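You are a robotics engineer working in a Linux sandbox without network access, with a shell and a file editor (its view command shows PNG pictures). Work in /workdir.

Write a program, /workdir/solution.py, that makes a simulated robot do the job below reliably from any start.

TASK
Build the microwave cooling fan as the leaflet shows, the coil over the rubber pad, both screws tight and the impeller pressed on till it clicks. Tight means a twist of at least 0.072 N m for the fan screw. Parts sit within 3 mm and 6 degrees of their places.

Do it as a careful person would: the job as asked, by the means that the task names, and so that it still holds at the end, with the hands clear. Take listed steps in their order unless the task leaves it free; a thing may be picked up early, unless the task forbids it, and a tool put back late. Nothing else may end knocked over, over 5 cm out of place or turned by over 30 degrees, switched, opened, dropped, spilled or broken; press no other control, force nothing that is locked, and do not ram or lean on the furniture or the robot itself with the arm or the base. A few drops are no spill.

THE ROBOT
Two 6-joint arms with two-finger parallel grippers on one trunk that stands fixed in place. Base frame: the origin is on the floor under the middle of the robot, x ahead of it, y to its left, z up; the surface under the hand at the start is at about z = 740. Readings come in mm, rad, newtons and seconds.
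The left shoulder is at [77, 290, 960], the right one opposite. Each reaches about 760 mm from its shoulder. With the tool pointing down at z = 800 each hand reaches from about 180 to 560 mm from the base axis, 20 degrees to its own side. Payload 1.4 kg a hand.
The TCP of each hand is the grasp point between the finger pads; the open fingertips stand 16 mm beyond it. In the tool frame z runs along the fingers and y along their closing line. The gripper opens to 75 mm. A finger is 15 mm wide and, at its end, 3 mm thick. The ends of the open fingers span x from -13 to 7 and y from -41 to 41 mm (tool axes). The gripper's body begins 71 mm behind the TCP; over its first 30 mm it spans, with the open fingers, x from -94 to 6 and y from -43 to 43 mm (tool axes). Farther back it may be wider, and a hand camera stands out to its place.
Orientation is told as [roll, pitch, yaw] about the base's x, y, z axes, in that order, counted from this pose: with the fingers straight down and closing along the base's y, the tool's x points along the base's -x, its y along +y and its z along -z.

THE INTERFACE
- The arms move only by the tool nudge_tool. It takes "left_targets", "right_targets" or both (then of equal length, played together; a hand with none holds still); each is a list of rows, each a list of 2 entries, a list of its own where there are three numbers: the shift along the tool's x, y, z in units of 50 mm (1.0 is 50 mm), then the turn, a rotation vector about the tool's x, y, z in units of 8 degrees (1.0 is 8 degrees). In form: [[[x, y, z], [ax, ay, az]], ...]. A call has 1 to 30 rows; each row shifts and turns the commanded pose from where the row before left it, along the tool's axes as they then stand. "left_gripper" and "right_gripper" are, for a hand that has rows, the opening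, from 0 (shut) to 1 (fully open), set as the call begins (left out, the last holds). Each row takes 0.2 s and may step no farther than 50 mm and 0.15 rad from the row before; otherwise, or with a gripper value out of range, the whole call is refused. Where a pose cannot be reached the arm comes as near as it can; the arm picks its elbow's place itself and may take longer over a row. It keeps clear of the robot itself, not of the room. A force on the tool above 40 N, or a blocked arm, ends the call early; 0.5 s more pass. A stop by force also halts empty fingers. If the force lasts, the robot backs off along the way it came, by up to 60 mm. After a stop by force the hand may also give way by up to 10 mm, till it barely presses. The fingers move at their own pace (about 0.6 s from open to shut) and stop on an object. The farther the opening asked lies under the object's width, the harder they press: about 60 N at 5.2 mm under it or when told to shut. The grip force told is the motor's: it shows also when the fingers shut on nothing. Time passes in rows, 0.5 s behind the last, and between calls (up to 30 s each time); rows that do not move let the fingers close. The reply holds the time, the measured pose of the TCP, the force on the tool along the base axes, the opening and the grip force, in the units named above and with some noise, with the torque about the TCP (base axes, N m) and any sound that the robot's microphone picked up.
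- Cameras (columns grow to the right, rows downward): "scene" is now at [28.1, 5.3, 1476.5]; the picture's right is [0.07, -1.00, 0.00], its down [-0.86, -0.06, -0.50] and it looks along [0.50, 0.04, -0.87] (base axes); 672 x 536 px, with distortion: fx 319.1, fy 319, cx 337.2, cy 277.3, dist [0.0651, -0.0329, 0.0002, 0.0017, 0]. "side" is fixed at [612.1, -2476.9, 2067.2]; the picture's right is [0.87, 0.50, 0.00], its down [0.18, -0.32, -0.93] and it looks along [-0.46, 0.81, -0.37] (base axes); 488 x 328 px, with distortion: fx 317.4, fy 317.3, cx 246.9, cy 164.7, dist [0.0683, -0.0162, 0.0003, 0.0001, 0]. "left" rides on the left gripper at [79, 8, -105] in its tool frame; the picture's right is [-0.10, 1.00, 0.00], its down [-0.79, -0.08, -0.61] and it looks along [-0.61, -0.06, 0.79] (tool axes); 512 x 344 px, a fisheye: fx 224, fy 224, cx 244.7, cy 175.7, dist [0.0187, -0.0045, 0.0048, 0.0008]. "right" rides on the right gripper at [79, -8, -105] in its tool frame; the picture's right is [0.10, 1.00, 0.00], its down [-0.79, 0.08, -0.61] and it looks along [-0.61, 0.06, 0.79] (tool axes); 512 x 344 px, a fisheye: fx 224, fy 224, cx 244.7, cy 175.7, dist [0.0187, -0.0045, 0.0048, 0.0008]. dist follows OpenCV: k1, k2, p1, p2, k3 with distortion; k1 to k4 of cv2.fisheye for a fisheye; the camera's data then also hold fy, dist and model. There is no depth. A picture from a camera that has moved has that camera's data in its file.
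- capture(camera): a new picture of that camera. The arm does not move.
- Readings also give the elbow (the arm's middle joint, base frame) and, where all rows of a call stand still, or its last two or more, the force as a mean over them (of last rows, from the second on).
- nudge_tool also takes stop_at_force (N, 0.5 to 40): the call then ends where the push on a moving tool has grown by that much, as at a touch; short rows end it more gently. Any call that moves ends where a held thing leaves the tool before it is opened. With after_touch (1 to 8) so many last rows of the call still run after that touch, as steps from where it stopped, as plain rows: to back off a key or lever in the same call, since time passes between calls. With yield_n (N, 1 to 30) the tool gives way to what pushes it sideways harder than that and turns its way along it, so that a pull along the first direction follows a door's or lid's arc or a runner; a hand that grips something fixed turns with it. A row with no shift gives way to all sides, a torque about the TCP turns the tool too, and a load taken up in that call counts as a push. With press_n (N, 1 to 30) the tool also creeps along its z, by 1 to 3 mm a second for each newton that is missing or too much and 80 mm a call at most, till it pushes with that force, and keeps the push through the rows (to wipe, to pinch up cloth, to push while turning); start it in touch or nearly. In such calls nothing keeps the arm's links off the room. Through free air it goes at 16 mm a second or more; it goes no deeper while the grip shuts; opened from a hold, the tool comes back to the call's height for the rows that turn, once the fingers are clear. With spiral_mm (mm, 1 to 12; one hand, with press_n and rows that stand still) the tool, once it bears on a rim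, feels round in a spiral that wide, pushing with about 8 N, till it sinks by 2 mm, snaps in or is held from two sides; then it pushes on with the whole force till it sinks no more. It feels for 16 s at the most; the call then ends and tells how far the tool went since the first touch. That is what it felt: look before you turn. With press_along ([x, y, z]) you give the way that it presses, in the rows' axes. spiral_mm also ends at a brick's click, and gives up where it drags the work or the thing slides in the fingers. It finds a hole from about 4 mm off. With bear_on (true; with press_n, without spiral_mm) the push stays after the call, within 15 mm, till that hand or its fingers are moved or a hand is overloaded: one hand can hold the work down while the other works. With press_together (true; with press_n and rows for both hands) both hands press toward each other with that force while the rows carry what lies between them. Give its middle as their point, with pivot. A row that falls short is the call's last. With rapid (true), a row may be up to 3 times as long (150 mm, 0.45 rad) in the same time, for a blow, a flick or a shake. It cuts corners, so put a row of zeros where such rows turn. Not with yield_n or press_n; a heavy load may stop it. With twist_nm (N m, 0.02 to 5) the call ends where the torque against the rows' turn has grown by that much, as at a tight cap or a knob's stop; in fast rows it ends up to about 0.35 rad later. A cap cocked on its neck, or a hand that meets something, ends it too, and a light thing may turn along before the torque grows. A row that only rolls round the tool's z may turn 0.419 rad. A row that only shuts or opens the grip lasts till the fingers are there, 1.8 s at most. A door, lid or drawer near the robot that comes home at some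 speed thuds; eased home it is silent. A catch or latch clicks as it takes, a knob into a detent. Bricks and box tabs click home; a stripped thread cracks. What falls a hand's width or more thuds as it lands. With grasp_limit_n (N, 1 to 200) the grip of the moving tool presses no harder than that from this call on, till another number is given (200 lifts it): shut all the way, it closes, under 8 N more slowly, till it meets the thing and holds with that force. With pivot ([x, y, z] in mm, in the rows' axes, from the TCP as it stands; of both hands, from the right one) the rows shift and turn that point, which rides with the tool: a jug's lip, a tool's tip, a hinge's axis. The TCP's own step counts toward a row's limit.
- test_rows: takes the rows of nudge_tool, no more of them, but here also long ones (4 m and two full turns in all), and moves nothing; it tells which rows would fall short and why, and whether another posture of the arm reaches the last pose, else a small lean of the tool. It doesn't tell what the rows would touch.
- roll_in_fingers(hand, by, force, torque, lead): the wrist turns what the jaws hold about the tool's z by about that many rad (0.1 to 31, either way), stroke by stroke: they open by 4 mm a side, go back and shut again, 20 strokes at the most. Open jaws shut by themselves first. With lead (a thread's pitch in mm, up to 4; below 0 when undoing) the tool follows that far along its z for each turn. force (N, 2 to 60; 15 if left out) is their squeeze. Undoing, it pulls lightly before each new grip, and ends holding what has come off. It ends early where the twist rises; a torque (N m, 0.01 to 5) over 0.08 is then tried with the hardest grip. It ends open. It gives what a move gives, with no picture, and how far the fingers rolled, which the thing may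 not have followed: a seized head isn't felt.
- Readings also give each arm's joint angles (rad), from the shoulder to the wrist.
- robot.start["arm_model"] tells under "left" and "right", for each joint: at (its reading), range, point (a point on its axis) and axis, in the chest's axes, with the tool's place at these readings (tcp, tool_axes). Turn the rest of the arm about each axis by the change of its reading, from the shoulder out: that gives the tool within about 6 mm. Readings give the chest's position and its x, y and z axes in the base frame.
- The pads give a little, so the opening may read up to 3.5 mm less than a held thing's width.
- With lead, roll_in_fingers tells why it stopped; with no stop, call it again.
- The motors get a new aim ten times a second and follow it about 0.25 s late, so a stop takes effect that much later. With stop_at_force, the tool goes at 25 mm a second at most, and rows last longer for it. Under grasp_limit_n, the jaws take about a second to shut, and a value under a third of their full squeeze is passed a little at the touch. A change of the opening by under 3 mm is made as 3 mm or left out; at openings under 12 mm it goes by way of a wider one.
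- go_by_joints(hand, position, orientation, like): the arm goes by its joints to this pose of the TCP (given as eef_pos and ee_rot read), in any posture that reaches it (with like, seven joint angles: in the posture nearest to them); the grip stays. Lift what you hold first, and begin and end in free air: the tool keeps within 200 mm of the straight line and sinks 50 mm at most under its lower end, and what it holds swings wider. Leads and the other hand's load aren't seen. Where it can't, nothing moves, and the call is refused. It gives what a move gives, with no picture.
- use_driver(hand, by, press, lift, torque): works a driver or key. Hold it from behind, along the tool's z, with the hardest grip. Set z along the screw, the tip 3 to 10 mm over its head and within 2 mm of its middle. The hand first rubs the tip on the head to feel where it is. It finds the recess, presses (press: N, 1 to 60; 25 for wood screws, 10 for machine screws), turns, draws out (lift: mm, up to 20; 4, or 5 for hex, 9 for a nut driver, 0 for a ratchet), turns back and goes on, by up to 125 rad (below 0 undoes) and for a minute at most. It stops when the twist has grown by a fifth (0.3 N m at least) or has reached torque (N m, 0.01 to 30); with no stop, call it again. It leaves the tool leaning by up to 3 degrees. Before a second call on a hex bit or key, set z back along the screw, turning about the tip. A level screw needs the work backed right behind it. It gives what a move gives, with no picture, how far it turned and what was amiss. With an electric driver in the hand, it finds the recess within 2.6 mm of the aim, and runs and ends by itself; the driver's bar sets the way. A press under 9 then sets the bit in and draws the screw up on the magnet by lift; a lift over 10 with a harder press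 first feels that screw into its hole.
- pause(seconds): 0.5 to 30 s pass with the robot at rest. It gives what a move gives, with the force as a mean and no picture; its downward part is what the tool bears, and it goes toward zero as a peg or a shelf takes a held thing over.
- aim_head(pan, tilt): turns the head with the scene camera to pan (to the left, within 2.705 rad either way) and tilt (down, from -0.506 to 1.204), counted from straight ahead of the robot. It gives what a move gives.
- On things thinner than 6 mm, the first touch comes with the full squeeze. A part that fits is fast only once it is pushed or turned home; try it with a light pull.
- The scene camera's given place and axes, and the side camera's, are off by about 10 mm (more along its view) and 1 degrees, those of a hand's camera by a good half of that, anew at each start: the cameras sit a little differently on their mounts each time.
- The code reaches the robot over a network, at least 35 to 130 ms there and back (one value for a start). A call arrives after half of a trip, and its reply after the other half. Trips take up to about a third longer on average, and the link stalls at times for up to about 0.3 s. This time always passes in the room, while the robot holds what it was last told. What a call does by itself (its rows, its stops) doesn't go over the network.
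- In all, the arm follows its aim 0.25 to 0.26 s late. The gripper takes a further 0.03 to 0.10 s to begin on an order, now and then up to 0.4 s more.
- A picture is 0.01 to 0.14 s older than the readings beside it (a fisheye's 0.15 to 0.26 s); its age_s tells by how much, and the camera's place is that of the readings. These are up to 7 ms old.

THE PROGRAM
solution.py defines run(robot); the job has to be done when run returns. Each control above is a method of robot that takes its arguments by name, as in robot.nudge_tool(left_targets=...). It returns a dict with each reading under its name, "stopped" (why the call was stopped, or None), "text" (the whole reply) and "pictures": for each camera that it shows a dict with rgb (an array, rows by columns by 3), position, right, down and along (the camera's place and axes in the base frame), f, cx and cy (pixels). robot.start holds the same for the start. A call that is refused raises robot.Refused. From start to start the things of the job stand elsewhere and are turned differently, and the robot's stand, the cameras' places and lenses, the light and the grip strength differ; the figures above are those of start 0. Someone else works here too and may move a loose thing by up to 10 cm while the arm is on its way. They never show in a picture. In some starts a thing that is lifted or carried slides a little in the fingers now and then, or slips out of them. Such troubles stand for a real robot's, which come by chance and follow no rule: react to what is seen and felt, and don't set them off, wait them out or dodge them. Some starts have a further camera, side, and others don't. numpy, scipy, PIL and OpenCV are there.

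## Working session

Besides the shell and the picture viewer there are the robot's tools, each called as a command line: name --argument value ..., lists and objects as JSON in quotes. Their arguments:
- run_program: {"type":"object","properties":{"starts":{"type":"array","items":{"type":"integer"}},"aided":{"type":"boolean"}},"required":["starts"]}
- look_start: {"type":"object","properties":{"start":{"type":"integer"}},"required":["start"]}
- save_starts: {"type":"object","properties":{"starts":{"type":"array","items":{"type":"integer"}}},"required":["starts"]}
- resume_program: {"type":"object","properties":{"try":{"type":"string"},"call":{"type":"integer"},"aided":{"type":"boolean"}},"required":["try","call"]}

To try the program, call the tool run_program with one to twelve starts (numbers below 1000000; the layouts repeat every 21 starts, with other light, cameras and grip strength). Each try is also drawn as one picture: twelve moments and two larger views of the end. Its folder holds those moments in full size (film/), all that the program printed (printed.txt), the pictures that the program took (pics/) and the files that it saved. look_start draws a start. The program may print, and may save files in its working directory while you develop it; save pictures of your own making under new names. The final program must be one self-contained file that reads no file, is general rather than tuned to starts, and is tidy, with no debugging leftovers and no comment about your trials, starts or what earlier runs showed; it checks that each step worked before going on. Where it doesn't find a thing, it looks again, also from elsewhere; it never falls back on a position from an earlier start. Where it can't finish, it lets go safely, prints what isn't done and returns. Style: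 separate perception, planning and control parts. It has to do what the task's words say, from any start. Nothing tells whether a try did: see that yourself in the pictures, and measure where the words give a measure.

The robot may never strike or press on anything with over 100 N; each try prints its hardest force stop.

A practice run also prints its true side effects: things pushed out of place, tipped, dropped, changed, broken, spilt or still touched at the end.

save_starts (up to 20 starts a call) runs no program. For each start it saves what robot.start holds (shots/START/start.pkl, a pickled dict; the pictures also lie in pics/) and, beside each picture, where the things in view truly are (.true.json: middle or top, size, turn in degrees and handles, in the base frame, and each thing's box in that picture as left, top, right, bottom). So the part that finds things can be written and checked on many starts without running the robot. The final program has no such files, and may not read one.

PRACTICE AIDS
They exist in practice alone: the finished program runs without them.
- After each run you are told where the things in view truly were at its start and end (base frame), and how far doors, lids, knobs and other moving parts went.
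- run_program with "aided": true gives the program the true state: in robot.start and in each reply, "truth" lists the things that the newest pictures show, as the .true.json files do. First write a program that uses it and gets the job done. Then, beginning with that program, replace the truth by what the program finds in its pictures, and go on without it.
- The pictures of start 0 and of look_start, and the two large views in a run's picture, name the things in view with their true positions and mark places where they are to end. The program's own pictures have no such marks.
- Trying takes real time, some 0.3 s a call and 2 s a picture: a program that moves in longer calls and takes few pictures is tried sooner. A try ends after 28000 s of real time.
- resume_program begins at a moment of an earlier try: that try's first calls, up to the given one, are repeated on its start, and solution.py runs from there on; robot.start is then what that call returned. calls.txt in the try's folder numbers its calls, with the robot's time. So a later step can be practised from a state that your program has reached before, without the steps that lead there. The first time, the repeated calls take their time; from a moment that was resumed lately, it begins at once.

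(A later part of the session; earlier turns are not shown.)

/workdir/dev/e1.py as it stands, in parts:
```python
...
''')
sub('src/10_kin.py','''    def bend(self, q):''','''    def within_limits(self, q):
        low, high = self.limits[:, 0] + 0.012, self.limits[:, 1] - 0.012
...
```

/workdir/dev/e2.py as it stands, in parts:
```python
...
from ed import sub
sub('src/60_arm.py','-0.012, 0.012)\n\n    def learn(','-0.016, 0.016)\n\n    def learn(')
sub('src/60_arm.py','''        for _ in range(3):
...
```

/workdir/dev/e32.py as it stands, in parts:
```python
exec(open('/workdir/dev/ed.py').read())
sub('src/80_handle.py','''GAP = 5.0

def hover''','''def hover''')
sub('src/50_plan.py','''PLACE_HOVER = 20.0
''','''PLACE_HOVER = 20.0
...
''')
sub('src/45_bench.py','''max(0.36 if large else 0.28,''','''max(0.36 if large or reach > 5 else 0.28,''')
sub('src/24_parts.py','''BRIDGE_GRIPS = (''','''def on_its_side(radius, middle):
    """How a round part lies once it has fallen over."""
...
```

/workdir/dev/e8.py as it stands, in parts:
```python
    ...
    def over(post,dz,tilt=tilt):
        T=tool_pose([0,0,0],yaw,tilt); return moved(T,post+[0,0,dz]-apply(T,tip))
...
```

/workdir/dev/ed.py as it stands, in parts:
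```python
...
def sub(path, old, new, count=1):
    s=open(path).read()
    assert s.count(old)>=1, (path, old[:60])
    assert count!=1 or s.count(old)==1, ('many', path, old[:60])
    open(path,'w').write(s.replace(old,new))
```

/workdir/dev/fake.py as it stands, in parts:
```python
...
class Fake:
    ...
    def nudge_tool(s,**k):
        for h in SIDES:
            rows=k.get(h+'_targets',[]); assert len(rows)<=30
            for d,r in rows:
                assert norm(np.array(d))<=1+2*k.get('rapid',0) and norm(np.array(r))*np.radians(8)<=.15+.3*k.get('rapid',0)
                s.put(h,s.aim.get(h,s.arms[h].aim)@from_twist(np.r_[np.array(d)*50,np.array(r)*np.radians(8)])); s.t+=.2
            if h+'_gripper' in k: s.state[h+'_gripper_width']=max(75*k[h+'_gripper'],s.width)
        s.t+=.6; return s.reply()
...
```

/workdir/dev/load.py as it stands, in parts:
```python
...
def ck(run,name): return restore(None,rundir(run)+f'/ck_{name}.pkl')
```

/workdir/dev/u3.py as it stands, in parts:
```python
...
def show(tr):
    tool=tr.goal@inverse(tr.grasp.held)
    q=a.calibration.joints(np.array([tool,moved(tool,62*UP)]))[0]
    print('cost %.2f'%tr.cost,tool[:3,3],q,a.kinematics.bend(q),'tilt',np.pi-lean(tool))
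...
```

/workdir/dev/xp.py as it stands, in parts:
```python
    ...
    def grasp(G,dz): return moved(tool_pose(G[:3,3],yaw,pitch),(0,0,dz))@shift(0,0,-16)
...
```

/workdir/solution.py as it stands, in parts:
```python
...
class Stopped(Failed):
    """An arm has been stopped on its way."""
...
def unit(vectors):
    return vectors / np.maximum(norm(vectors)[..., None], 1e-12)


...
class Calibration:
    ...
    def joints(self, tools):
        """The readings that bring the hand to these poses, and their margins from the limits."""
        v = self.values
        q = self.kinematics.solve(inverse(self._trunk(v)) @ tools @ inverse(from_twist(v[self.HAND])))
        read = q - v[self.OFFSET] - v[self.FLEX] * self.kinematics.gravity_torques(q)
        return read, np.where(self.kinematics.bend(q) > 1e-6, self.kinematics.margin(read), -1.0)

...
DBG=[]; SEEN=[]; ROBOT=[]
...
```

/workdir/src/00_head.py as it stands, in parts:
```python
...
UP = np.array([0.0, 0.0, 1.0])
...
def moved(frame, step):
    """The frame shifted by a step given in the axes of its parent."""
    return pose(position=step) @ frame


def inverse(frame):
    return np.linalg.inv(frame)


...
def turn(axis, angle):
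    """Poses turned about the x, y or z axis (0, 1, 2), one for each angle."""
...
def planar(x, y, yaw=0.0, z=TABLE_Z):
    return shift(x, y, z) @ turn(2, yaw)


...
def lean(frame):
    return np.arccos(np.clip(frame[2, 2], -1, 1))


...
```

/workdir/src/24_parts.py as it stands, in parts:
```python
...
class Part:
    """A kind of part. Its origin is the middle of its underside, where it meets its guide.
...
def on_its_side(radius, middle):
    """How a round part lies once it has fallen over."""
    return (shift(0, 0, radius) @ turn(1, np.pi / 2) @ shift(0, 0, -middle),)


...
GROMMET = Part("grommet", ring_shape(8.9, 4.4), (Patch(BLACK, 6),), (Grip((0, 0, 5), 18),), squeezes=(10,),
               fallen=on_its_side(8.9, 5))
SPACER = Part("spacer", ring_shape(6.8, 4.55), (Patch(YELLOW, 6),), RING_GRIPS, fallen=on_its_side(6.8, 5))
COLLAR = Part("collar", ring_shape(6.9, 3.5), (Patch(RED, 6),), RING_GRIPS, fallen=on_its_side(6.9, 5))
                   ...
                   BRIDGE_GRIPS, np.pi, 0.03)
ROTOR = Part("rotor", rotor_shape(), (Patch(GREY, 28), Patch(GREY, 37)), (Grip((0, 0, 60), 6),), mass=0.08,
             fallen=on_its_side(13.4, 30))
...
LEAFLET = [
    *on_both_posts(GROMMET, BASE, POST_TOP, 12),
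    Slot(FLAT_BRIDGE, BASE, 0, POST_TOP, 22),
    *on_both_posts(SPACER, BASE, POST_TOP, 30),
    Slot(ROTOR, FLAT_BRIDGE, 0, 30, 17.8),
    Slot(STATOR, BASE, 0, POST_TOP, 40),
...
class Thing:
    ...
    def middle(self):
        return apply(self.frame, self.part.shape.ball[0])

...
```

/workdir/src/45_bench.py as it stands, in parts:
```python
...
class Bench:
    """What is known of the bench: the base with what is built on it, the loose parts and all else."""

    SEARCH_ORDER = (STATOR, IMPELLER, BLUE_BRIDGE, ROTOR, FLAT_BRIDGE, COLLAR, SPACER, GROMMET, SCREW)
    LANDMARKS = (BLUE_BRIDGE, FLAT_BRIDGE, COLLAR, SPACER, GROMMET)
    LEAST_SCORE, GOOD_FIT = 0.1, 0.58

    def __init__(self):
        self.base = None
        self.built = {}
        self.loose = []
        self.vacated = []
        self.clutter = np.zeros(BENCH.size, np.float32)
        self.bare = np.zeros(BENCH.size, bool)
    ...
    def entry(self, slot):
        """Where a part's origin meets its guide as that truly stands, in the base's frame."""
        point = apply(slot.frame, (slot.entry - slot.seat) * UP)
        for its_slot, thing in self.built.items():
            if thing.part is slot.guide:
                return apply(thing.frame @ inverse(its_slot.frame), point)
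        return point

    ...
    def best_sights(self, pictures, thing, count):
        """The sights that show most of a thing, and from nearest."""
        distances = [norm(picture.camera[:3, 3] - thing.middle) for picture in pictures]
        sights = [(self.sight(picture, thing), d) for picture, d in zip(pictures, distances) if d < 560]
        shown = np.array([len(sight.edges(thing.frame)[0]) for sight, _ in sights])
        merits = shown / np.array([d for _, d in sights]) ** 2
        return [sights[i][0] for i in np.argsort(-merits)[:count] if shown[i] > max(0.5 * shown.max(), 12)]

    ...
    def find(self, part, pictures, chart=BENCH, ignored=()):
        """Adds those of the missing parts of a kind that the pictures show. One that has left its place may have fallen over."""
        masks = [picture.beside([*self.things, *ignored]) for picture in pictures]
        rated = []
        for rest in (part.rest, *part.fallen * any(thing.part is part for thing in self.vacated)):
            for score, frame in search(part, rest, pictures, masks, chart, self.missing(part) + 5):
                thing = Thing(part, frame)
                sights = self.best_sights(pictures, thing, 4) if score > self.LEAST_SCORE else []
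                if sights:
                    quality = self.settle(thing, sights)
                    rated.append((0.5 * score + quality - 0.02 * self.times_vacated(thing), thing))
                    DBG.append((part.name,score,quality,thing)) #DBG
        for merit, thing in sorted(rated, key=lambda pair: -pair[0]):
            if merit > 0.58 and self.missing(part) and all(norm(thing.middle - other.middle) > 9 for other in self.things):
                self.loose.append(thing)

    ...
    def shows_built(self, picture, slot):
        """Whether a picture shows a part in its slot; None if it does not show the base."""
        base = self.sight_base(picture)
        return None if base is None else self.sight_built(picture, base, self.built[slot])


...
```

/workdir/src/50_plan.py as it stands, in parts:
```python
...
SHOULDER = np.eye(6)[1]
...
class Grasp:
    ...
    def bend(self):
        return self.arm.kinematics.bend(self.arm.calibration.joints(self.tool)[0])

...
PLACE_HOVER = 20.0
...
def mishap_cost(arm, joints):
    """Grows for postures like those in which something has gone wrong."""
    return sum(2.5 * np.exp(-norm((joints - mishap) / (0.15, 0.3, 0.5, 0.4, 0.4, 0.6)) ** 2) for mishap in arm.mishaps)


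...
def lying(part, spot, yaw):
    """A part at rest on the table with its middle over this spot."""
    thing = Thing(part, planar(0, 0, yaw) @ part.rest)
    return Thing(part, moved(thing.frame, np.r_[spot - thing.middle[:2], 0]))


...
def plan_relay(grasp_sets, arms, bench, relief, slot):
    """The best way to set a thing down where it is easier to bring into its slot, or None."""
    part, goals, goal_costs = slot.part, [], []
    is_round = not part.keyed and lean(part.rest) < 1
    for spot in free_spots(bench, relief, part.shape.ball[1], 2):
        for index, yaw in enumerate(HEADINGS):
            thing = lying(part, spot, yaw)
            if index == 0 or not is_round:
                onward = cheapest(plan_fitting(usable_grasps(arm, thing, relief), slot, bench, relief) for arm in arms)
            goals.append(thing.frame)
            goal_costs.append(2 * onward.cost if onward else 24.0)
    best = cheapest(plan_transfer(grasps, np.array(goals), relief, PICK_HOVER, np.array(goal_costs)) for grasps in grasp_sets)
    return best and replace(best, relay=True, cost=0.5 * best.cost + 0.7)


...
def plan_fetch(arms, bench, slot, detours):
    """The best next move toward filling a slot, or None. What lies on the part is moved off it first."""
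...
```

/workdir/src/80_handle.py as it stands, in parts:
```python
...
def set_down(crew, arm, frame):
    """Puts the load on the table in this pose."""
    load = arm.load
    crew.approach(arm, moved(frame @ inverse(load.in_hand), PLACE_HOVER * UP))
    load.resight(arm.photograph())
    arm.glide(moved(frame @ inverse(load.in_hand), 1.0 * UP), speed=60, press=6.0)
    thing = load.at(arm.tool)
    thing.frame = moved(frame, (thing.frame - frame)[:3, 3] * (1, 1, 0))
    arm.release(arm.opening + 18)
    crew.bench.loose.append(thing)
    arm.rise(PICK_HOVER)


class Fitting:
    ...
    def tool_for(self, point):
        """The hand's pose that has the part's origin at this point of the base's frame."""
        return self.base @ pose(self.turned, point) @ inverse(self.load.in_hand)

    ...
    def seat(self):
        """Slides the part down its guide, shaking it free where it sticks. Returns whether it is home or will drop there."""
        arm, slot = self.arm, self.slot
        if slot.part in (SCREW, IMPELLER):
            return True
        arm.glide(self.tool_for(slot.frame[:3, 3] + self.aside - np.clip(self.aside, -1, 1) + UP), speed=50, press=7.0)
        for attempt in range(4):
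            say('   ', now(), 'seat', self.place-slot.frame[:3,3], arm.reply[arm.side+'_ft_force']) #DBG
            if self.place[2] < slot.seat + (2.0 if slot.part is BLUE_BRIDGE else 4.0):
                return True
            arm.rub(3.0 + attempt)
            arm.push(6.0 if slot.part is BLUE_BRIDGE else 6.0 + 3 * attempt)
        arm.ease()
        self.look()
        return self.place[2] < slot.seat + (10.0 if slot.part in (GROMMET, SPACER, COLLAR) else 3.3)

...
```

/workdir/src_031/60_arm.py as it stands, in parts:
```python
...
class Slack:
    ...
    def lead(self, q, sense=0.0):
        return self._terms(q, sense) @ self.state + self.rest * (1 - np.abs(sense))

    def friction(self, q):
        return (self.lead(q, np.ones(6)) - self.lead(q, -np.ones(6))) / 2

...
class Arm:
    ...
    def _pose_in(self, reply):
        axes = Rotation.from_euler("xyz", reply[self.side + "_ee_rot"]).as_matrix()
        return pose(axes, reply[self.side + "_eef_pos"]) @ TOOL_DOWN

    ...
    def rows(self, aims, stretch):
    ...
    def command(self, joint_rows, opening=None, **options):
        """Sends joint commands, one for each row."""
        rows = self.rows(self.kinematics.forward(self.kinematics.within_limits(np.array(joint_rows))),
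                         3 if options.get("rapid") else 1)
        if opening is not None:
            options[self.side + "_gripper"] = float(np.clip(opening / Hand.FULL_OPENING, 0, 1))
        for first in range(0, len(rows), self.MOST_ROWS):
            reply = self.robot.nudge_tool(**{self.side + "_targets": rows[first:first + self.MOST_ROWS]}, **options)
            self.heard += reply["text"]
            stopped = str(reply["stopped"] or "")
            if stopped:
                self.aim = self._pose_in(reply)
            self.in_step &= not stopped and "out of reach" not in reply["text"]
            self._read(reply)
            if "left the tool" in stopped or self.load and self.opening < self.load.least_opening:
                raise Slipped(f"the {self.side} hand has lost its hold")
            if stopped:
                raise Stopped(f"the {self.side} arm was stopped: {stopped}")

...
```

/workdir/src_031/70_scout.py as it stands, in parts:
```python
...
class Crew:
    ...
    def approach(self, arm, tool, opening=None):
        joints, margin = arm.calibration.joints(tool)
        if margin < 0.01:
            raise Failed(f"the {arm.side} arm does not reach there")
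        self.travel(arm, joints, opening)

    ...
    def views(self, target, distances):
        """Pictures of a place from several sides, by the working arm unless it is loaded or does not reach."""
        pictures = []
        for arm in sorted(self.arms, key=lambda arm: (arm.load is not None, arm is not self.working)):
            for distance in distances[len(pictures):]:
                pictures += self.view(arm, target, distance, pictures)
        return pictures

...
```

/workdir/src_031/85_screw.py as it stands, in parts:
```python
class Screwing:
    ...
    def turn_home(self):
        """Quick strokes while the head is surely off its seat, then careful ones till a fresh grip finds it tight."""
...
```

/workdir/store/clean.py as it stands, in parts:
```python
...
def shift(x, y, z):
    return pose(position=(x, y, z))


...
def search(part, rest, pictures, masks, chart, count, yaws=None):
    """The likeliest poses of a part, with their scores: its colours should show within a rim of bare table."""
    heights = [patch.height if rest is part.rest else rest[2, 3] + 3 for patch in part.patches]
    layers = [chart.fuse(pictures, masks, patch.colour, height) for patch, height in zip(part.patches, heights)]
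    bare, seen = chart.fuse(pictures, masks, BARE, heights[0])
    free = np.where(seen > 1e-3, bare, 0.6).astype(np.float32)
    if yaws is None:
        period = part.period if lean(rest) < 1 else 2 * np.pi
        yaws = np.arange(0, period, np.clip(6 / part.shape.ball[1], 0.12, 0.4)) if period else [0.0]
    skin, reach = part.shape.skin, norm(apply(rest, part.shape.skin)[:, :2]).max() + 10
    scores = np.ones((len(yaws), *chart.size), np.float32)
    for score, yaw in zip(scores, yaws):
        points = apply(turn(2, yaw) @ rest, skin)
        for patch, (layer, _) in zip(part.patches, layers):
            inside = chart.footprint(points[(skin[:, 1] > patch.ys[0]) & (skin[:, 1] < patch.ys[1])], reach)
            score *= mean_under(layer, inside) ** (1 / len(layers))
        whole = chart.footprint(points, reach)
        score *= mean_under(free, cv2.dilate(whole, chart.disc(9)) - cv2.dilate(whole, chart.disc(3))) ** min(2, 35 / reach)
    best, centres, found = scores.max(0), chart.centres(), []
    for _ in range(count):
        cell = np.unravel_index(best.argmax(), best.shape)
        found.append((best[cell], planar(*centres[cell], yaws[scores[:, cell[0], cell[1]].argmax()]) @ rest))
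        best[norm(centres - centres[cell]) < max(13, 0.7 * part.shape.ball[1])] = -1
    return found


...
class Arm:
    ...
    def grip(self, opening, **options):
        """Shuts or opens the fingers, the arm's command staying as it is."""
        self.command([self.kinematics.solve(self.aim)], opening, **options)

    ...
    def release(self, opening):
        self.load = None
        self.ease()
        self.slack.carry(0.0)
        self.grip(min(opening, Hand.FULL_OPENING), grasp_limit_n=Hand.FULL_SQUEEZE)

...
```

```bash
cd /workdir; grep cand runs/030_start354/say.txt | head; cat > dev/e33.py <<'E'
exec(open('/workdir/dev/ed.py').read())
sub('src/50_plan.py','''    """The best way to set a thing down where it is easier to bring into its slot, or None."""
    part, goals, goal_costs = slot.part, [], []
''','''    """The best way to set a thing down where it is easier to bring into its slot, or None.

    A fallen ring cannot be turned quite upright so near the table: it is let go askew, and drops flat.
    """
    part, goals, goal_costs = slot.part, [], []
    askew = 0.22 * any(part in RINGS and lean(grasp.thing.frame) > 1 for grasps in grasp_sets for grasp in grasps[:1])
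''')
sub('src/50_plan.py','''            goals.append(thing.frame)
''','''            goals.append(moved(thing.frame @ turn(1, askew), 9 * askew * UP))
''')
sub('src/80_handle.py','''    arm.release(arm.opening + 18)
''','''    if load.part in RINGS and lean(frame) < 1:
        thing = lying(load.part, thing.middle[:2], 0.0)
    arm.release(arm.opening + 18)
''')
sub('src/80_handle.py','''slot.part in (GROMMET, SPACER, COLLAR) else''','''slot.part in RINGS else''')
sub('src/24_parts.py','''ROTOR = Part(''','''RINGS = (GROMMET, SPACER, COLLAR)
ROTOR = Part(''')
sub('src/45_bench.py','''if score > self.LEAST_SCORE else []''','''if score > self.LEAST_SCORE * (1 if rest is part.rest else 2.2) else []''')
E
python dev/e33.py; ./build.sh dev/rec.py dev/r5.py; cat > dev/t32.py <<'E'
exec(open('/workdir/dev/load.py').read())
import time
crew=ck('031_start366','1'); b=crew.bench
g=[t for t in b.loose if t.part is GROMMET][0]
for xy in ((349,53),(420,-120),(500,140)):
  for yaw in (0.2,1.0,1.7,3.3):
    g.frame=planar(*xy,yaw)@GROMMET.fallen[0]
    t0=time.time(); t=plan_fetch(crew.arms,b,LEAFLET[1],0)
    if t is None: print(xy,yaw,None); continue
    gr=t.grasp
    print(xy,yaw,'cost %.1f'%t.cost,t.relay,gr.thing.part.name,gr.grip and gr.grip.width,gr.opening,gr.on_table,'tilt %.2f %.2f'%(np.pi-lean(gr.tool),np.pi-lean(t.goal@inverse(gr.held))),'%.2f'%lean(t.goal),t.goal[:3,3].round(),'%.1fs'%(time.time()-t0))
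E
python dev/t32.py
```

```text
cand rotor 0.65 0.32 [430.65 161.95 780.72] lean 0.0 [-0. -0.]
cand rotor 0.23 0.19 [404.03 176.79 780.75] lean 0.0 [-0. -0.]
cand rotor 0.17 0.18 [446.15 154.59 780.76] lean 0.0 [ 0. -0.]
cand rotor 0.77 0.50 [415.89 175.59 753.09] lean 1.6 [-0.85  0.52]
cand rotor 0.43 0.23 [416.51 172.71 753.38] lean 1.6 [ 0.85 -0.53]
cand rotor 0.32 0.19 [440.36 161.77 753.4 ] lean 1.6 [-0.89  0.46]
cand rotor 0.22 0.20 [381.66 193.08 753.4 ] lean 1.6 [ 0.88 -0.47]
cand rotor 0.15 0.18 [416.13 164.12 753.39] lean 1.6 [0.78 0.62]
cand rotor 0.14 0.16 [436.32 145.09 753.36] lean 1.6 [-0.28  0.96]
(349, 53) 0.2 cost -0.5 True grommet None 0.0 True tilt 0.50 0.50 1.57 [310.  81. 749.] 2.7s
(349, 53) 1.0 cost 2.3 True grommet 18 28.0 False tilt 0.66 0.69 0.22 [303. -69. 742.] 1.1s
(349, 53) 1.7 cost -0.5 True grommet None 0.0 True tilt 0.50 0.50 1.57 [315.  77. 749.] 2.1s
(349, 53) 3.3 cost 2.2 True grommet 18 40.0 True tilt 0.70 0.65 0.22 [303. -69. 742.] 0.9s
(420, -120) 0.2 cost -0.7 True grommet None 0.0 True tilt 0.40 0.40 1.57 [ 375. -141.  749.] 1.9s
(420, -120) 1.0 cost -0.7 True grommet None 0.0 True tilt 0.40 0.40 1.57 [ 377. -144.  749.] 2.0s
(420, -120) 1.7 cost 2.7 True grommet 18 40.0 True tilt 0.70 0.65 0.22 [303. -69. 742.] 0.9s
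(420, -120) 3.3 cost 2.0 True grommet 18 40.0 True tilt 0.74 0.66 0.22 [303. -69. 742.] 0.8s
(500, 140) 0.2 cost -0.7 True grommet None 0.0 True tilt 0.40 0.40 1.57 [453. 154. 749.] 1.7s
(500, 140) 1.0 cost -0.7 True grommet None 0.0 True tilt 0.40 0.40 1.57 [455. 151. 749.] 1.9s
(500, 140) 1.7 cost 2.4 True grommet 18 40.0 True tilt 0.65 0.76 0.22 [303. -69. 742.] 0.8s
(500, 140) 3.3 cost 2.1 True grommet 18 40.0 True tilt 0.76 0.59 0.22 [303. -69. 742.] 0.8s
```

```bash
cd /workdir; cat > dev/e34.py <<'E'
exec(open('/workdir/dev/ed.py').read())
sub('src/35_map.py','''part.period if lean(rest) < 1 else 2 * np.pi''','''part.period if lean(rest) < 1 else np.pi if part in RINGS else 2 * np.pi''')
sub('src/24_parts.py','''    return (shift(0, 0, radius) @ turn(1, np.pi / 2) @ shift(0, 0, -middle),)''','''    return (shift(0, 0, radius) @ turn(2, np.pi / 2) @ turn(1, np.pi / 2) @ shift(0, 0, -middle),)''')
E
python dev/e34.py; cat clean.sh; ./clean.sh store/clean.py; awk 'length>128{print FILENAME":"FNR": "$0}' store/clean.py; wc store/clean.py
```

```text
#!/bin/bash
cat src/*.py | grep -v '#DBG' > ${1:-solution.py}
store/clean.py:241:         return np.minimum.reduce([np.minimum(q - self.limits[:, 0], self.limits[:, 1] - q).min(-1), (self.bend(q) - 0.2) / 3, trunk])
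store/clean.py:320:         self.hulls.append(np.array([(x + radius * np.cos(a), y + radius * np.sin(a), z) for a in np.arange(12) * np.pi / 6 for z in zs]))
store/clean.py:1319:         return [Sighting(sight.picture, self.base, inverse(sight.camera) @ fit.frame, 1.5 * fit.covariance) for sight, fit in fits
store/clean.py:1327:         best = max((fit for _, fit in fits if fit.quality > self.GOOD_FIT), key=lambda fit: fit.quality * np.sqrt(fit.count), default=None)
store/clean.py:1353:         """Adds those of the missing parts of a kind that the pictures show. One that has left its place may have fallen over."""
store/clean.py:1359:                 sights = self.best_sights(pictures, thing, 4) if score > self.LEAST_SCORE * (1 if rest is part.rest else 2.2) else []
store/clean.py:1716:     costs = 0.04 / np.maximum(margins, 0.025) + tilt ** 2 + (16 if precise else 4) * stretch ** 2 + 20 * wrung ** 2 + mishap_cost(arm, joints)
store/clean.py:2290:         return q + self.slack.lead(q, SHOULDER) + lowering + np.clip(braced * lowering[1] / braced[1], -bound, bound) * (1 - SHOULDER)
store/clean.py:2359:         end = q + self.slack.lead(q, np.clip(yielding / self.slack.friction(q), -1, 1) * (SHOULDER + 0.5 * (1 - SHOULDER))) + yielding
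store/clean.py:2370:             here, ahead = self.calibration.joints(np.array([moved(start, pull - left + lead * unit(left)) for lead in (0, 8)]))[0]
store/clean.py:2507:             shown += [bench.shows_built(picture, slot) for picture in self.views((bench.base.frame @ slot.frame)[:3, 3], (230, 260))]
store/clean.py:2679:         self.crew.approach(self.arm, self.tool_for(self.bench.entry(self.slot) * (1, 1, 0) + (self.bench.top + PLACE_HOVER) * UP))
  3092  17264 148223 store/clean.py
```

```bash
cd /workdir; cat > dev/e35.py <<'E'
exec(open('/workdir/dev/ed.py').read())
sub('src/10_kin.py','''        return np.minimum.reduce([np.minimum(q - self.limits[:, 0], self.limits[:, 1] - q).min(-1), (self.bend(q) - 0.2) / 3, trunk])''',
'''        stops = np.minimum(q - self.limits[:, 0], self.limits[:, 1] - q).min(-1)
        return np.minimum.reduce([stops, (self.bend(q) - 0.2) / 3, trunk])''')
sub('src/20_shapes.py','''        self.hulls.append(np.array([(x + radius * np.cos(a), y + radius * np.sin(a), z) for a in np.arange(12) * np.pi / 6 for z in zs]))''',
'''        self.hulls.append(np.array([(x + radius * np.cos(a), y + radius * np.sin(a), z)
                                    for a in np.arange(12) * np.pi / 6 for z in zs]))''')
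sub('src/45_bench.py','''1.5 * fit.covariance) for sight, fit in fits
''','''1.5 * fit.covariance)
                for sight, fit in fits
''')
sub('src/45_bench.py','''        best = max((fit for _, fit in fits if fit.quality > self.GOOD_FIT), key=lambda fit: fit.quality * np.sqrt(fit.count), default=None)''',
'''        good = [fit for _, fit in fits if fit.quality > self.GOOD_FIT]
        best = max(good, key=lambda fit: fit.quality * np.sqrt(fit.count), default=None)''')
sub('src/45_bench.py','''"""Adds those of the missing parts of a kind that the pictures show. One that has left its place may have fallen over."""''',
'''"""Adds the missing parts of a kind that the pictures show. One that has left its place may have fallen over."""''')
sub('src/45_bench.py','''                sights = self.best_sights(pictures, thing, 4) if score > self.LEAST_SCORE * (1 if rest is part.rest else 2.2) else []''',
'''                is_likely = score > (self.LEAST_SCORE if rest is part.rest else self.LEAST_SCORE_FALLEN)
                sights = self.best_sights(pictures, thing, 4) if is_likely else []''')
sub('src/45_bench.py','''    LEAST_SCORE, GOOD_FIT = 0.1, 0.58''','''    LEAST_SCORE, LEAST_SCORE_FALLEN, GOOD_FIT = 0.1, 0.22, 0.58''')
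sub('src/50_plan.py','''    costs = 0.04 / np.maximum(margins, 0.025) + tilt ** 2 + (16 if precise else 4) * stretch ** 2 + 20 * wrung ** 2 + mishap_cost(arm, joints)''',
'''    costs = (0.04 / np.maximum(margins, 0.025) + tilt ** 2 + (16 if precise else 4) * stretch ** 2 + 20 * wrung ** 2
             + mishap_cost(arm, joints))''')
sub('src/60_arm.py','''        return q + self.slack.lead(q, SHOULDER) + lowering + np.clip(braced * lowering[1] / braced[1], -bound, bound) * (1 - SHOULDER)''',
'''        bracing = np.clip(braced * lowering[1] / braced[1], -bound, bound) * (1 - SHOULDER)
        return q + self.slack.lead(q, SHOULDER) + lowering + bracing''')
sub('src/60_arm.py','''        end = q + self.slack.lead(q, np.clip(yielding / self.slack.friction(q), -1, 1) * (SHOULDER + 0.5 * (1 - SHOULDER))) + yielding''',
'''        sense = np.clip(yielding / self.slack.friction(q), -1, 1) * (SHOULDER + 0.5 * (1 - SHOULDER))
        end = q + self.slack.lead(q, sense) + yielding''')
sub('src/60_arm.py','''            here, ahead = self.calibration.joints(np.array([moved(start, pull - left + lead * unit(left)) for lead in (0, 8)]))[0]''',
'''            tools = np.array([moved(start, pull - left + lead * unit(left)) for lead in (0, 8)])
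            here, ahead = self.calibration.joints(tools)[0]''')
sub('src/70_scout.py','''            shown += [bench.shows_built(picture, slot) for picture in self.views((bench.base.frame @ slot.frame)[:3, 3], (230, 260))]''',
'''            pictures = self.views((bench.base.frame @ slot.frame)[:3, 3], (230, 260))
            shown += [bench.shows_built(picture, slot) for picture in pictures]''')
sub('src/80_handle.py','''        self.crew.approach(self.arm, self.tool_for(self.bench.entry(self.slot) * (1, 1, 0) + (self.bench.top + PLACE_HOVER) * UP))''',
'''        over = self.bench.entry(self.slot) * (1, 1, 0) + (self.bench.top + PLACE_HOVER) * UP
        self.crew.approach(self.arm, self.tool_for(over))''')
E
python dev/e35.py
cat > clean.sh <<'E'
#!/bin/bash
cat src/*.py | grep -v '#DBG' | python -c "
import re,sys
s=sys.stdin.read()
s=re.sub(r'\n+(# =+\n# .*\n# =+\n)\n*', r'\n\n\n\1\n', s)
s=re.sub(r'(?<![=\n])\n+((?:@dataclass.*\n|@lru_cache.*\n)?(?:class|def) )', r'\n\n\n\1', s)
s=re.sub(r'(^@.*)\n+', r'\1\n', s, flags=re.M)
sys.stdout.write(s)" > ${1:-solution.py}
E
./clean.sh; python dev/lint.py solution.py; python -c "import solution"; grep -n -B3 -A4 "^# [A-Z]" solution.py | grep -v "^--" | cut -c1-90 | head -60; sed -n 1,45p solution.py; cp -r src src_033
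```

```text
UNDEFINED self in top
unused global run
unused member Colour blueness
unused member Colour brightness
unused member Colour redness
unknown attributes set()
longest 128 lines 3108 over130 0
triple blank 0
43-
44-
45-# ======================================================================
46:# Geometry
47-# ======================================================================
48-
49-def pose(rotation=None, position=None):
50-    out = np.eye(4)
160-
161-
162-# ======================================================================
163:# Kinematics
164-# ======================================================================
165-
166-class Kinematics:
167-    """One arm. The left arm's angles are mirrored so that both arms share the formula
264-
265-
266-# ======================================================================
267:# Shapes
268-# ======================================================================
269-
270-class Shape:
271-    """A rigid thing as a camera or a finger meets it: sampled edges and solid pieces.
709-
710-
711-# ======================================================================
712:# Perception: pictures and edge fits
713-# ======================================================================
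714-
715-class Picture:
716-    """One picture of a hand's fisheye camera, with the arm's state when it was taken.
971-
972-
973-# ======================================================================
974:# Perception: the bench from above
975-# ======================================================================
976-
977-class Chart:
978-    """A grid of cells over the bench; rows run along x and columns along y."""
1114-
1115-
1116-# ======================================================================
1117:# Perception: calibration
1118-# ======================================================================
1119-
1120-class Calibration:
1121-    """Where the hand and its camera truly are for given readings."""
1229-
1230-
1231-# ======================================================================
1232:# Perception: what stands where
1233-# ======================================================================
1234-
1235-class Bench:
1236-    """What is known of the bench: the base with what is built on it, the loose parts
1523-
1524-
1525-# ======================================================================
1526:# Planning: free space
"""Builds the microwave cooling fan from the parts scattered on the bench.

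Lengths are in mm and angles in rad. A pose is a 4x4 matrix.
"""
import contextlib
import copy
import itertools
from dataclasses import astuple, dataclass, field, replace
from functools import cached_property, lru_cache, partial

import cv2
import numpy as np
from scipy.optimize import least_squares
from scipy.spatial import ConvexHull
from scipy.spatial.transform import Rotation

cv2.setNumThreads(1)

TABLE_Z = 740.0
SIDES = ("left", "right")
UP = np.array([0.0, 0.0, 1.0])
HEADINGS = np.arange(24) * np.pi / 12


class Failed(Exception):
    """A step did not work; the message says what was seen or felt."""


class Slipped(Failed):
    """What the fingers held has left them."""


class Stopped(Failed):
    """An arm has been stopped on its way."""


class Gone(Failed):
    """A thing is not where it was last seen."""

    def __init__(self, thing):
        super().__init__(f"the {thing.part.name} is not where it was")
        self.thing = thing


# ======================================================================
```

```bash
cd /workdir; cat src/85_screw.py; cat dev/n5.py; python dev/n5.py 031 | cut -c1-200
```

```text
class Screwing:
    """Turns a standing screw down with the fingers, till the wrist feels that it is tight."""

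    WIDE = 22.0
    MOST_TURN = 75.0
    # Twists (N m): the first sign of the seat, what is aimed at to be safely over the leaflet's 0.072,
    # and what a tight screw must bear at once under a fresh grip.
    SEATING = 0.04
    TIGHT = 0.12
    FIRM = 0.085

    def __init__(self, crew, slot):
        self.crew, self.bench, self.slot, self.screw = crew, crew.bench, slot, crew.bench.built[slot]
        self.swing = plan_screwing(crew.arms, crew.bench, slot)
        if self.swing is None:
            raise Failed("no hand can turn the screw where it stands")
        self.arm, self.stance = self.swing.arm, self.swing.joints
        self.foot = apply(self.bench.base.frame, np.r_[slot.frame[:2, 3], BRIDGE_TOP])
        self.touching = -np.inf
        self.idle_moments = []
        say(now(), 'SWING', self.arm.side, self.swing.rolls[[0,-1]], np.array(self.swing.info)) #DBG

    @property
    def path(self):
        return wrist_path(self.arm, self.stance, self.foot, self.swing.rolls)

    @property
    def twist(self):
        """The twist on the fingers, beyond what the wrist's friction shows in free strokes."""
        return self.arm.moment - np.mean(self.idle_moments)

    @property
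    def clearance(self):
        """How high the fingertips are over the bridge."""
        return self.arm.lowest - self.foot[2]

    @property
    def standing(self):
        """How high the head is off its seat at the least, by the count of the strokes so far."""
        return self.screw.frame[2, 3] - SCREW_HOME

    @property
    def turn_left(self):
        return self.standing / THREAD_PITCH * 2 * np.pi

    def look(self, last=None):
        """Finds the screw's axis. Returns the base's pose."""
        base = self.bench.sight_base(self.arm.photograph(), last=last)
        if base is None:
            raise Gone(self.bench.base)
        self.foot = apply(base, np.r_[self.slot.frame[:2, 3], BRIDGE_TOP])
        return base

    def come_round(self):
        """Brings the open fingers down round the head."""
        arm, tool = self.arm, self.arm.calibration.tool(self.swing.joints)
        self.crew.approach(arm, raised(arm.calibration, tool, 36), self.WIDE)
        base = self.look()
        tool = moved(tool, self.foot - apply(tool, SCREW_PAD))
        tool = moved(tool, (self.foot[2] + 4.5 - Hand.lowest(tool, SCREW_OPENING)) * UP)
        arm.land(raised(arm.calibration, tool, 12), tool, speed=60)
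        self.stance = arm.joints
        self.look(base)

    def feel_wrist(self):
        """Feels what it takes to turn the wrist with the fingers open."""
        self.wind_back()
        for stretch in np.array_split(self.path[1:], 3):
            self.arm.sweep(stretch)
            self.idle_moments.append(self.arm.moment)
        say('    idle', self.idle_moments) #DBG

    def wind_back(self, hasty=False):
        """Opens the fingers and brings them to the start of a stroke, round the head."""
        arm, path = self.arm, self.path
        arm.sweep(path[:max(np.searchsorted(path[:, 5], arm.joints[5] - 0.04), 1)][::-1], SCREW_OPENING, hasty=hasty)
        if not arm.in_step:
            raise Failed(f"the {arm.side} arm is at the end of its reach")
        self.stance = arm.joints
        arm.trim(arm.calibration.tool(self.path[0]), SCREW_PAD, 1.8, span=3.0, tries=2, level=True)
        self.back = np.r_[(apply(arm.tool, SCREW_PAD) - self.foot)[:2], self.clearance, (arm.anchor-arm.joints[:3])*1e3] #DBG

    def come_down(self, height=0.0):
        """Lowers the open fingers to this height over the bridge, or till they touch it."""
        arm = self.arm
        for _ in range(3):
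            above = self.clearance
            if above < (height + 1.5 if height else self.touching + 0.9 + 0.6 * max(self.standing, 0)):
                return
            arm.dip(SCREW_PAD, apply(arm.tool, SCREW_PAD)[2] - above + height, 0.0 if height else 8.0, SCREW_OPENING - 3.1)
            arm.ease()
            self.stance = arm.joints
            if not height and not 1.5 < self.clearance < above - 0.5:
                self.touching = self.clearance
            say('      down', now(), '%.1f -> %.1f'%(above, self.clearance)) #DBG

    def turn(self, path, opening=None, press=0.0, hasty=False):
        """Turns the head between the shut fingers, and counts how far the screw has come down."""
        arm, before = self.arm, self.arm.tool
        arm.sweep(path, opening, press, hasty)
        if arm.opening < 5.5:
            raise Slipped("the fingers have missed the screw's head")
        turned = rotation_vector(arm.tool[:3, :3] @ before[:3, :3].T)[2]
        self.screw.frame = moved(self.screw.frame, turned / (2 * np.pi) * THREAD_PITCH * UP)

    def run_down(self, starting):
        """A quick stroke, pressing while the thread is to take. Returns whether the screw ran freely."""
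        arm = self.arm
        self.wind_back(hasty=not starting)
        self.come_down(4.0 * starting)
        self.turn(self.path[1:], 0, 6.0 * starting, hasty=not starting)
        say('   ', now(), 't%.0f'%arm.reply['t'], 'back', self.back.round(1), 'end', (apply(arm.tool, SCREW_PAD) - self.foot)[:2].round(1), 'held %.1f'%arm.opening, 'low %.1f'%self.clearance, 'twist %.3f'%self.twist, 'left %.1f'%self.turn_left, screws(arm.robot)) #DBG
        closing = unit(arm.tool[:3, 1] * (1, 1, 0))
        self.foot = self.foot + 0.3 * closing * ((apply(arm.tool, SCREW_PAD) - self.foot) @ closing)
        if self.twist < self.SEATING:
            self.idle_moments.append(arm.moment)
        return self.twist < self.TIGHT

    def tighten(self, enough):
        """A stroke in short steps, till the twist is enough. Returns how far it went then, or None if it stayed less."""
        arm, twists = self.arm, []
        self.wind_back()
        self.come_down()
        arm.grip(0)
        stance, axis, roll = arm.joints, apply(arm.tool, SCREW_PAD), arm.joints[5] + 0.07
        while roll < self.swing.rolls[-1] + 0.05:
            self.turn(wrist_path(arm, stance, axis, [roll]))
            twists.append(self.twist)
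            say('     tighten', now(), self.back.round(1) if len(twists)==1 else '', 'roll %.2f twist %.3f held %.1f low %.1f left %.1f'%(arm.joints[5]-stance[5], self.twist, arm.opening, self.clearance, self.turn_left), screws(arm.robot)) #DBG
            if sum(twists[-2:]) > 2 * enough or sum(twists[-5:]) > 4.2 * enough:
                return roll - stance[5]
            roll += 0.25 if twists[-1] < self.SEATING else 0.12 if twists[-1] < 0.7 * enough else 0.04
        return None

    def turn_home(self):
        """Quick strokes while the head is surely off its seat, then careful ones till a fresh grip finds it tight."""
        stroke, free, resisted = np.ptp(self.swing.rolls), True, False
        for _ in range(int(self.MOST_TURN / stroke)):
            if free and self.turn_left > stroke:
                free = self.run_down(starting=self.turn_left > 30.0)
                continue
            went = self.tighten(self.FIRM if resisted else self.TIGHT)
            if resisted and went is not None and went < 0.45:
                return
            resisted = went is not None
            free = not resisted
        raise Failed("the screw does not get tight")

    def run(self):
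        self.come_round()
        try:
            with self.arm.anchored():
                self.feel_wrist()
                self.turn_home()
        finally:
            self.arm.release(self.WIDE - 4)
            self.arm.rise(42)
            if self.turn_left > 20.0:
                self.crew.confirm_built(self.slot)
# last tightening steps per screw: true turn since (deg) : twist
import re,glob,sys
for f in sorted(glob.glob(f'/workdir/runs/{sys.argv[1]}*/say.txt')):
    seqs=[]
    for l in open(f):
        if 'SWING' in l: seqs.append([])
        m=re.search(r'tighten \[\d+\] (\[.*?\])? *roll (\S+) twist (\S+) held (\S+) low (\S+).*left \S+ (.*)',l)
        if m: seqs[-1].append((bool(m[1]),float(m[3]),[int(y) for y in re.findall(r'y(-?\d+)',m[6])]))
    for s in seqs:
        if len(s)<4: continue
        out=''; w=lambda a:(a+180)%360-180
        s=s[-17:]; n=len(s[-1][2])
        if n:
            s=[x for x in s if len(x[2])==n]; k=max(range(n),key=lambda k:sum(abs(w(a[2][k]-b[2][k])) for a,b in zip(s,s[1:])))
        for new,t,y in s: out+=' %s%s:%d'%('| '*new,w(y[k]-s[-1][2][k]) if n else '',t*1000)
        print(f.split('start')[1][:3],out)
358  | 26:12 14:92 13:32 11:102 9:132 7:92 5:102 3:92 | 1:92 0:82
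358  | 47:36 35:26 22:36 16:46 12:86 11:46 5:116 3:136 | 1:116 0:136
360  64:21 50:121 47:101 45:111 43:131 | 42:61 40:51 34:31 21:51 15:51 10:91 8:71 6:71 3:21 0:211 | 0:151 0:91
360  | 149:19 135:9 120:-11 105:19 91:-1 76:-1 | 72:-31 58:-1 43:39 29:39 14:69 7:129 5:129 | 3:89 0:159
361  112:35 98:25 | 93:25 78:25 63:45 56:45 48:35 34:75 27:55 20:55 13:75 | 9:85 7:105 5:125 3:155 | 2:105 0:105
361  102:64 95:64 88:64 81:54 74:54 67:44 61:34 47:54 | 43:24 30:44 25:44 19:34 10:94 8:94 7:84 2:174 | 0:194
364  97:4 83:24 68:44 62:74 55:64 48:4 35:24 | 31:94 29:74 22:84 20:64 14:134 12:74 7:134 5:134 | 2:134 0:144
364  | 51:35 40:45 33:25 21:65 14:75 8:85 6:105 4:105 2:155 | 1:25 1:125 0:95
367  | 90:12 76:32 61:32 46:72 39:32 25:52 18:82 11:152 | 7:102 5:122 3:112 1:142 | 1:82 0:102
367  140:30 126:30 112:-10 98:0 84:0 | 80:30 67:30 52:10 39:50 32:20 18:60 11:110 | 8:70 4:120 3:120 | 1:150 0:150
368  70:22 56:72 50:22 | 47:32 33:92 31:82 25:112 22:72 16:82 14:132 13:52 11:122 10:112 8:82 4:162 | 2:152 0:162
368  | 109:32 95:12 80:22 65:2 51:2 37:12 | 33:42 26:42 19:112 17:52 10:72 4:162 1:152 | 1:142 0:92
370  109:21 95:11 80:1 67:11 | 62:1 48:21 33:51 26:61 18:91 16:91 14:71 8:111 5:111 3:91 1:121 | 0:101 0:91
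370  104:-9 90:21 | 86:-29 72:11 57:-9 44:31 29:21 | 25:81 18:91 16:51 10:101 7:111 5:121 3:101 1:81 | 1:91 0:91
372  77:11 63:41 55:81 49:41 42:21 27:51 20:51 | 19:21 18:61 12:121 10:141 | 10:81 9:51 9:31 3:141 | 1:141 0:121
372  95:38 | 92:48 84:18 70:48 63:28 48:28 33:48 26:58 19:108 17:38 | 15:38 5:98 4:28 4:108 3:138 | 2:128 0:158
374  | 125:-14 111:16 97:-14 83:6 69:6 55:16 | 51:26 37:6 24:56 17:86 15:66 10:86 10:26 3:136 0:116 | 0:66 0:106
374  101:28 86:18 | 82:28 68:28 53:68 46:38 32:38 18:88 15:78 9:98 | 6:118 5:118 5:108 4:118 4:138 | 1:168 0:148
375  34:35 | 31:45 24:45 18:75 13:115 11:95 11:85 11:45 10:115 10:115 9:115 8:65 3:155 | 3:75 2:65 2:95 0:125
375  84:61 78:21 65:-9 51:21 38:41 | 35:51 29:71 22:31 9:61 4:131 2:111 | 2:71 2:61 2:61 2:41 1:101 0:111
376  | 97:15 84:15 70:-5 55:5 41:35 27:35 | 23:75 17:105 14:95 12:75 6:135 4:135 | 4:35 0:185
376  109:-14 96:16 | 92:6 78:-44 64:-4 49:46 42:66 36:46 29:76 | 25:-14 12:106 10:106 7:86 6:136 5:116 | 2:126 0:136
```

```bash
cd /workdir; cat > dev/e36.py <<'E'
exec(open('/workdir/dev/ed.py').read())
sub('src/85_screw.py','''        self.idle_moments = []
''','''        self.idle_moments = []
        self.borne = 0.0
''')
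sub('src/85_screw.py','''                return roll - stance[5]
''','''                self.borne = max(np.mean(twists[-2:]), np.mean(twists[-5:]))
                return roll - stance[5]
''')
sub('src/85_screw.py','''                self.turn_home()
''','''                self.turn_home()
            print(f"A screw is tight: under a fresh grip it bears {self.borne:.3f} N m.")
''')
sub('src/60_arm.py','''            reply = self.robot.nudge_tool(**{self.side + "_targets": rows[first:first + self.MOST_ROWS]}, **options)
''','''            try:
                reply = self.robot.nudge_tool(**{self.side + "_targets": rows[first:first + self.MOST_ROWS]}, **options)
            except self.robot.Refused as refusal:
                self.aim, self.in_step = self._pose_in(self.reply), False
                raise Stopped(f"a move of the {self.side} arm was refused: {refusal}") from refusal
''')
E
python dev/e36.py; ./clean.sh; python dev/lint.py solution.py; python -c "import solution"; grep -n -E "say\(|DBG|now\(\)|report\(|seen\(|\.squeeze\b|\.back\b|\.info\b|truth" solution.py; rm -rf src_033; cp -r src src_033; cp solution.py store/clean_033.py
```

```text
UNDEFINED self in top
unused global run
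unused member Colour blueness
unused member Colour brightness
unused member Colour redness
unknown attributes set()
longest 128 lines 3115 over130 0
triple blank 0
1270:    def foreseen(self, part):
1871:        relief = bench.foreseen(thing.part).relief(thing, lenient=True)
1964:def least_seen(arm, bench, pictures):
2491:                self.pictures += self.view(arm, least_seen(arm, self.bench, self.pictures), 290)
2509:                    pictures += self.view(arm, least_seen(arm, bench, pictures), 270)
```

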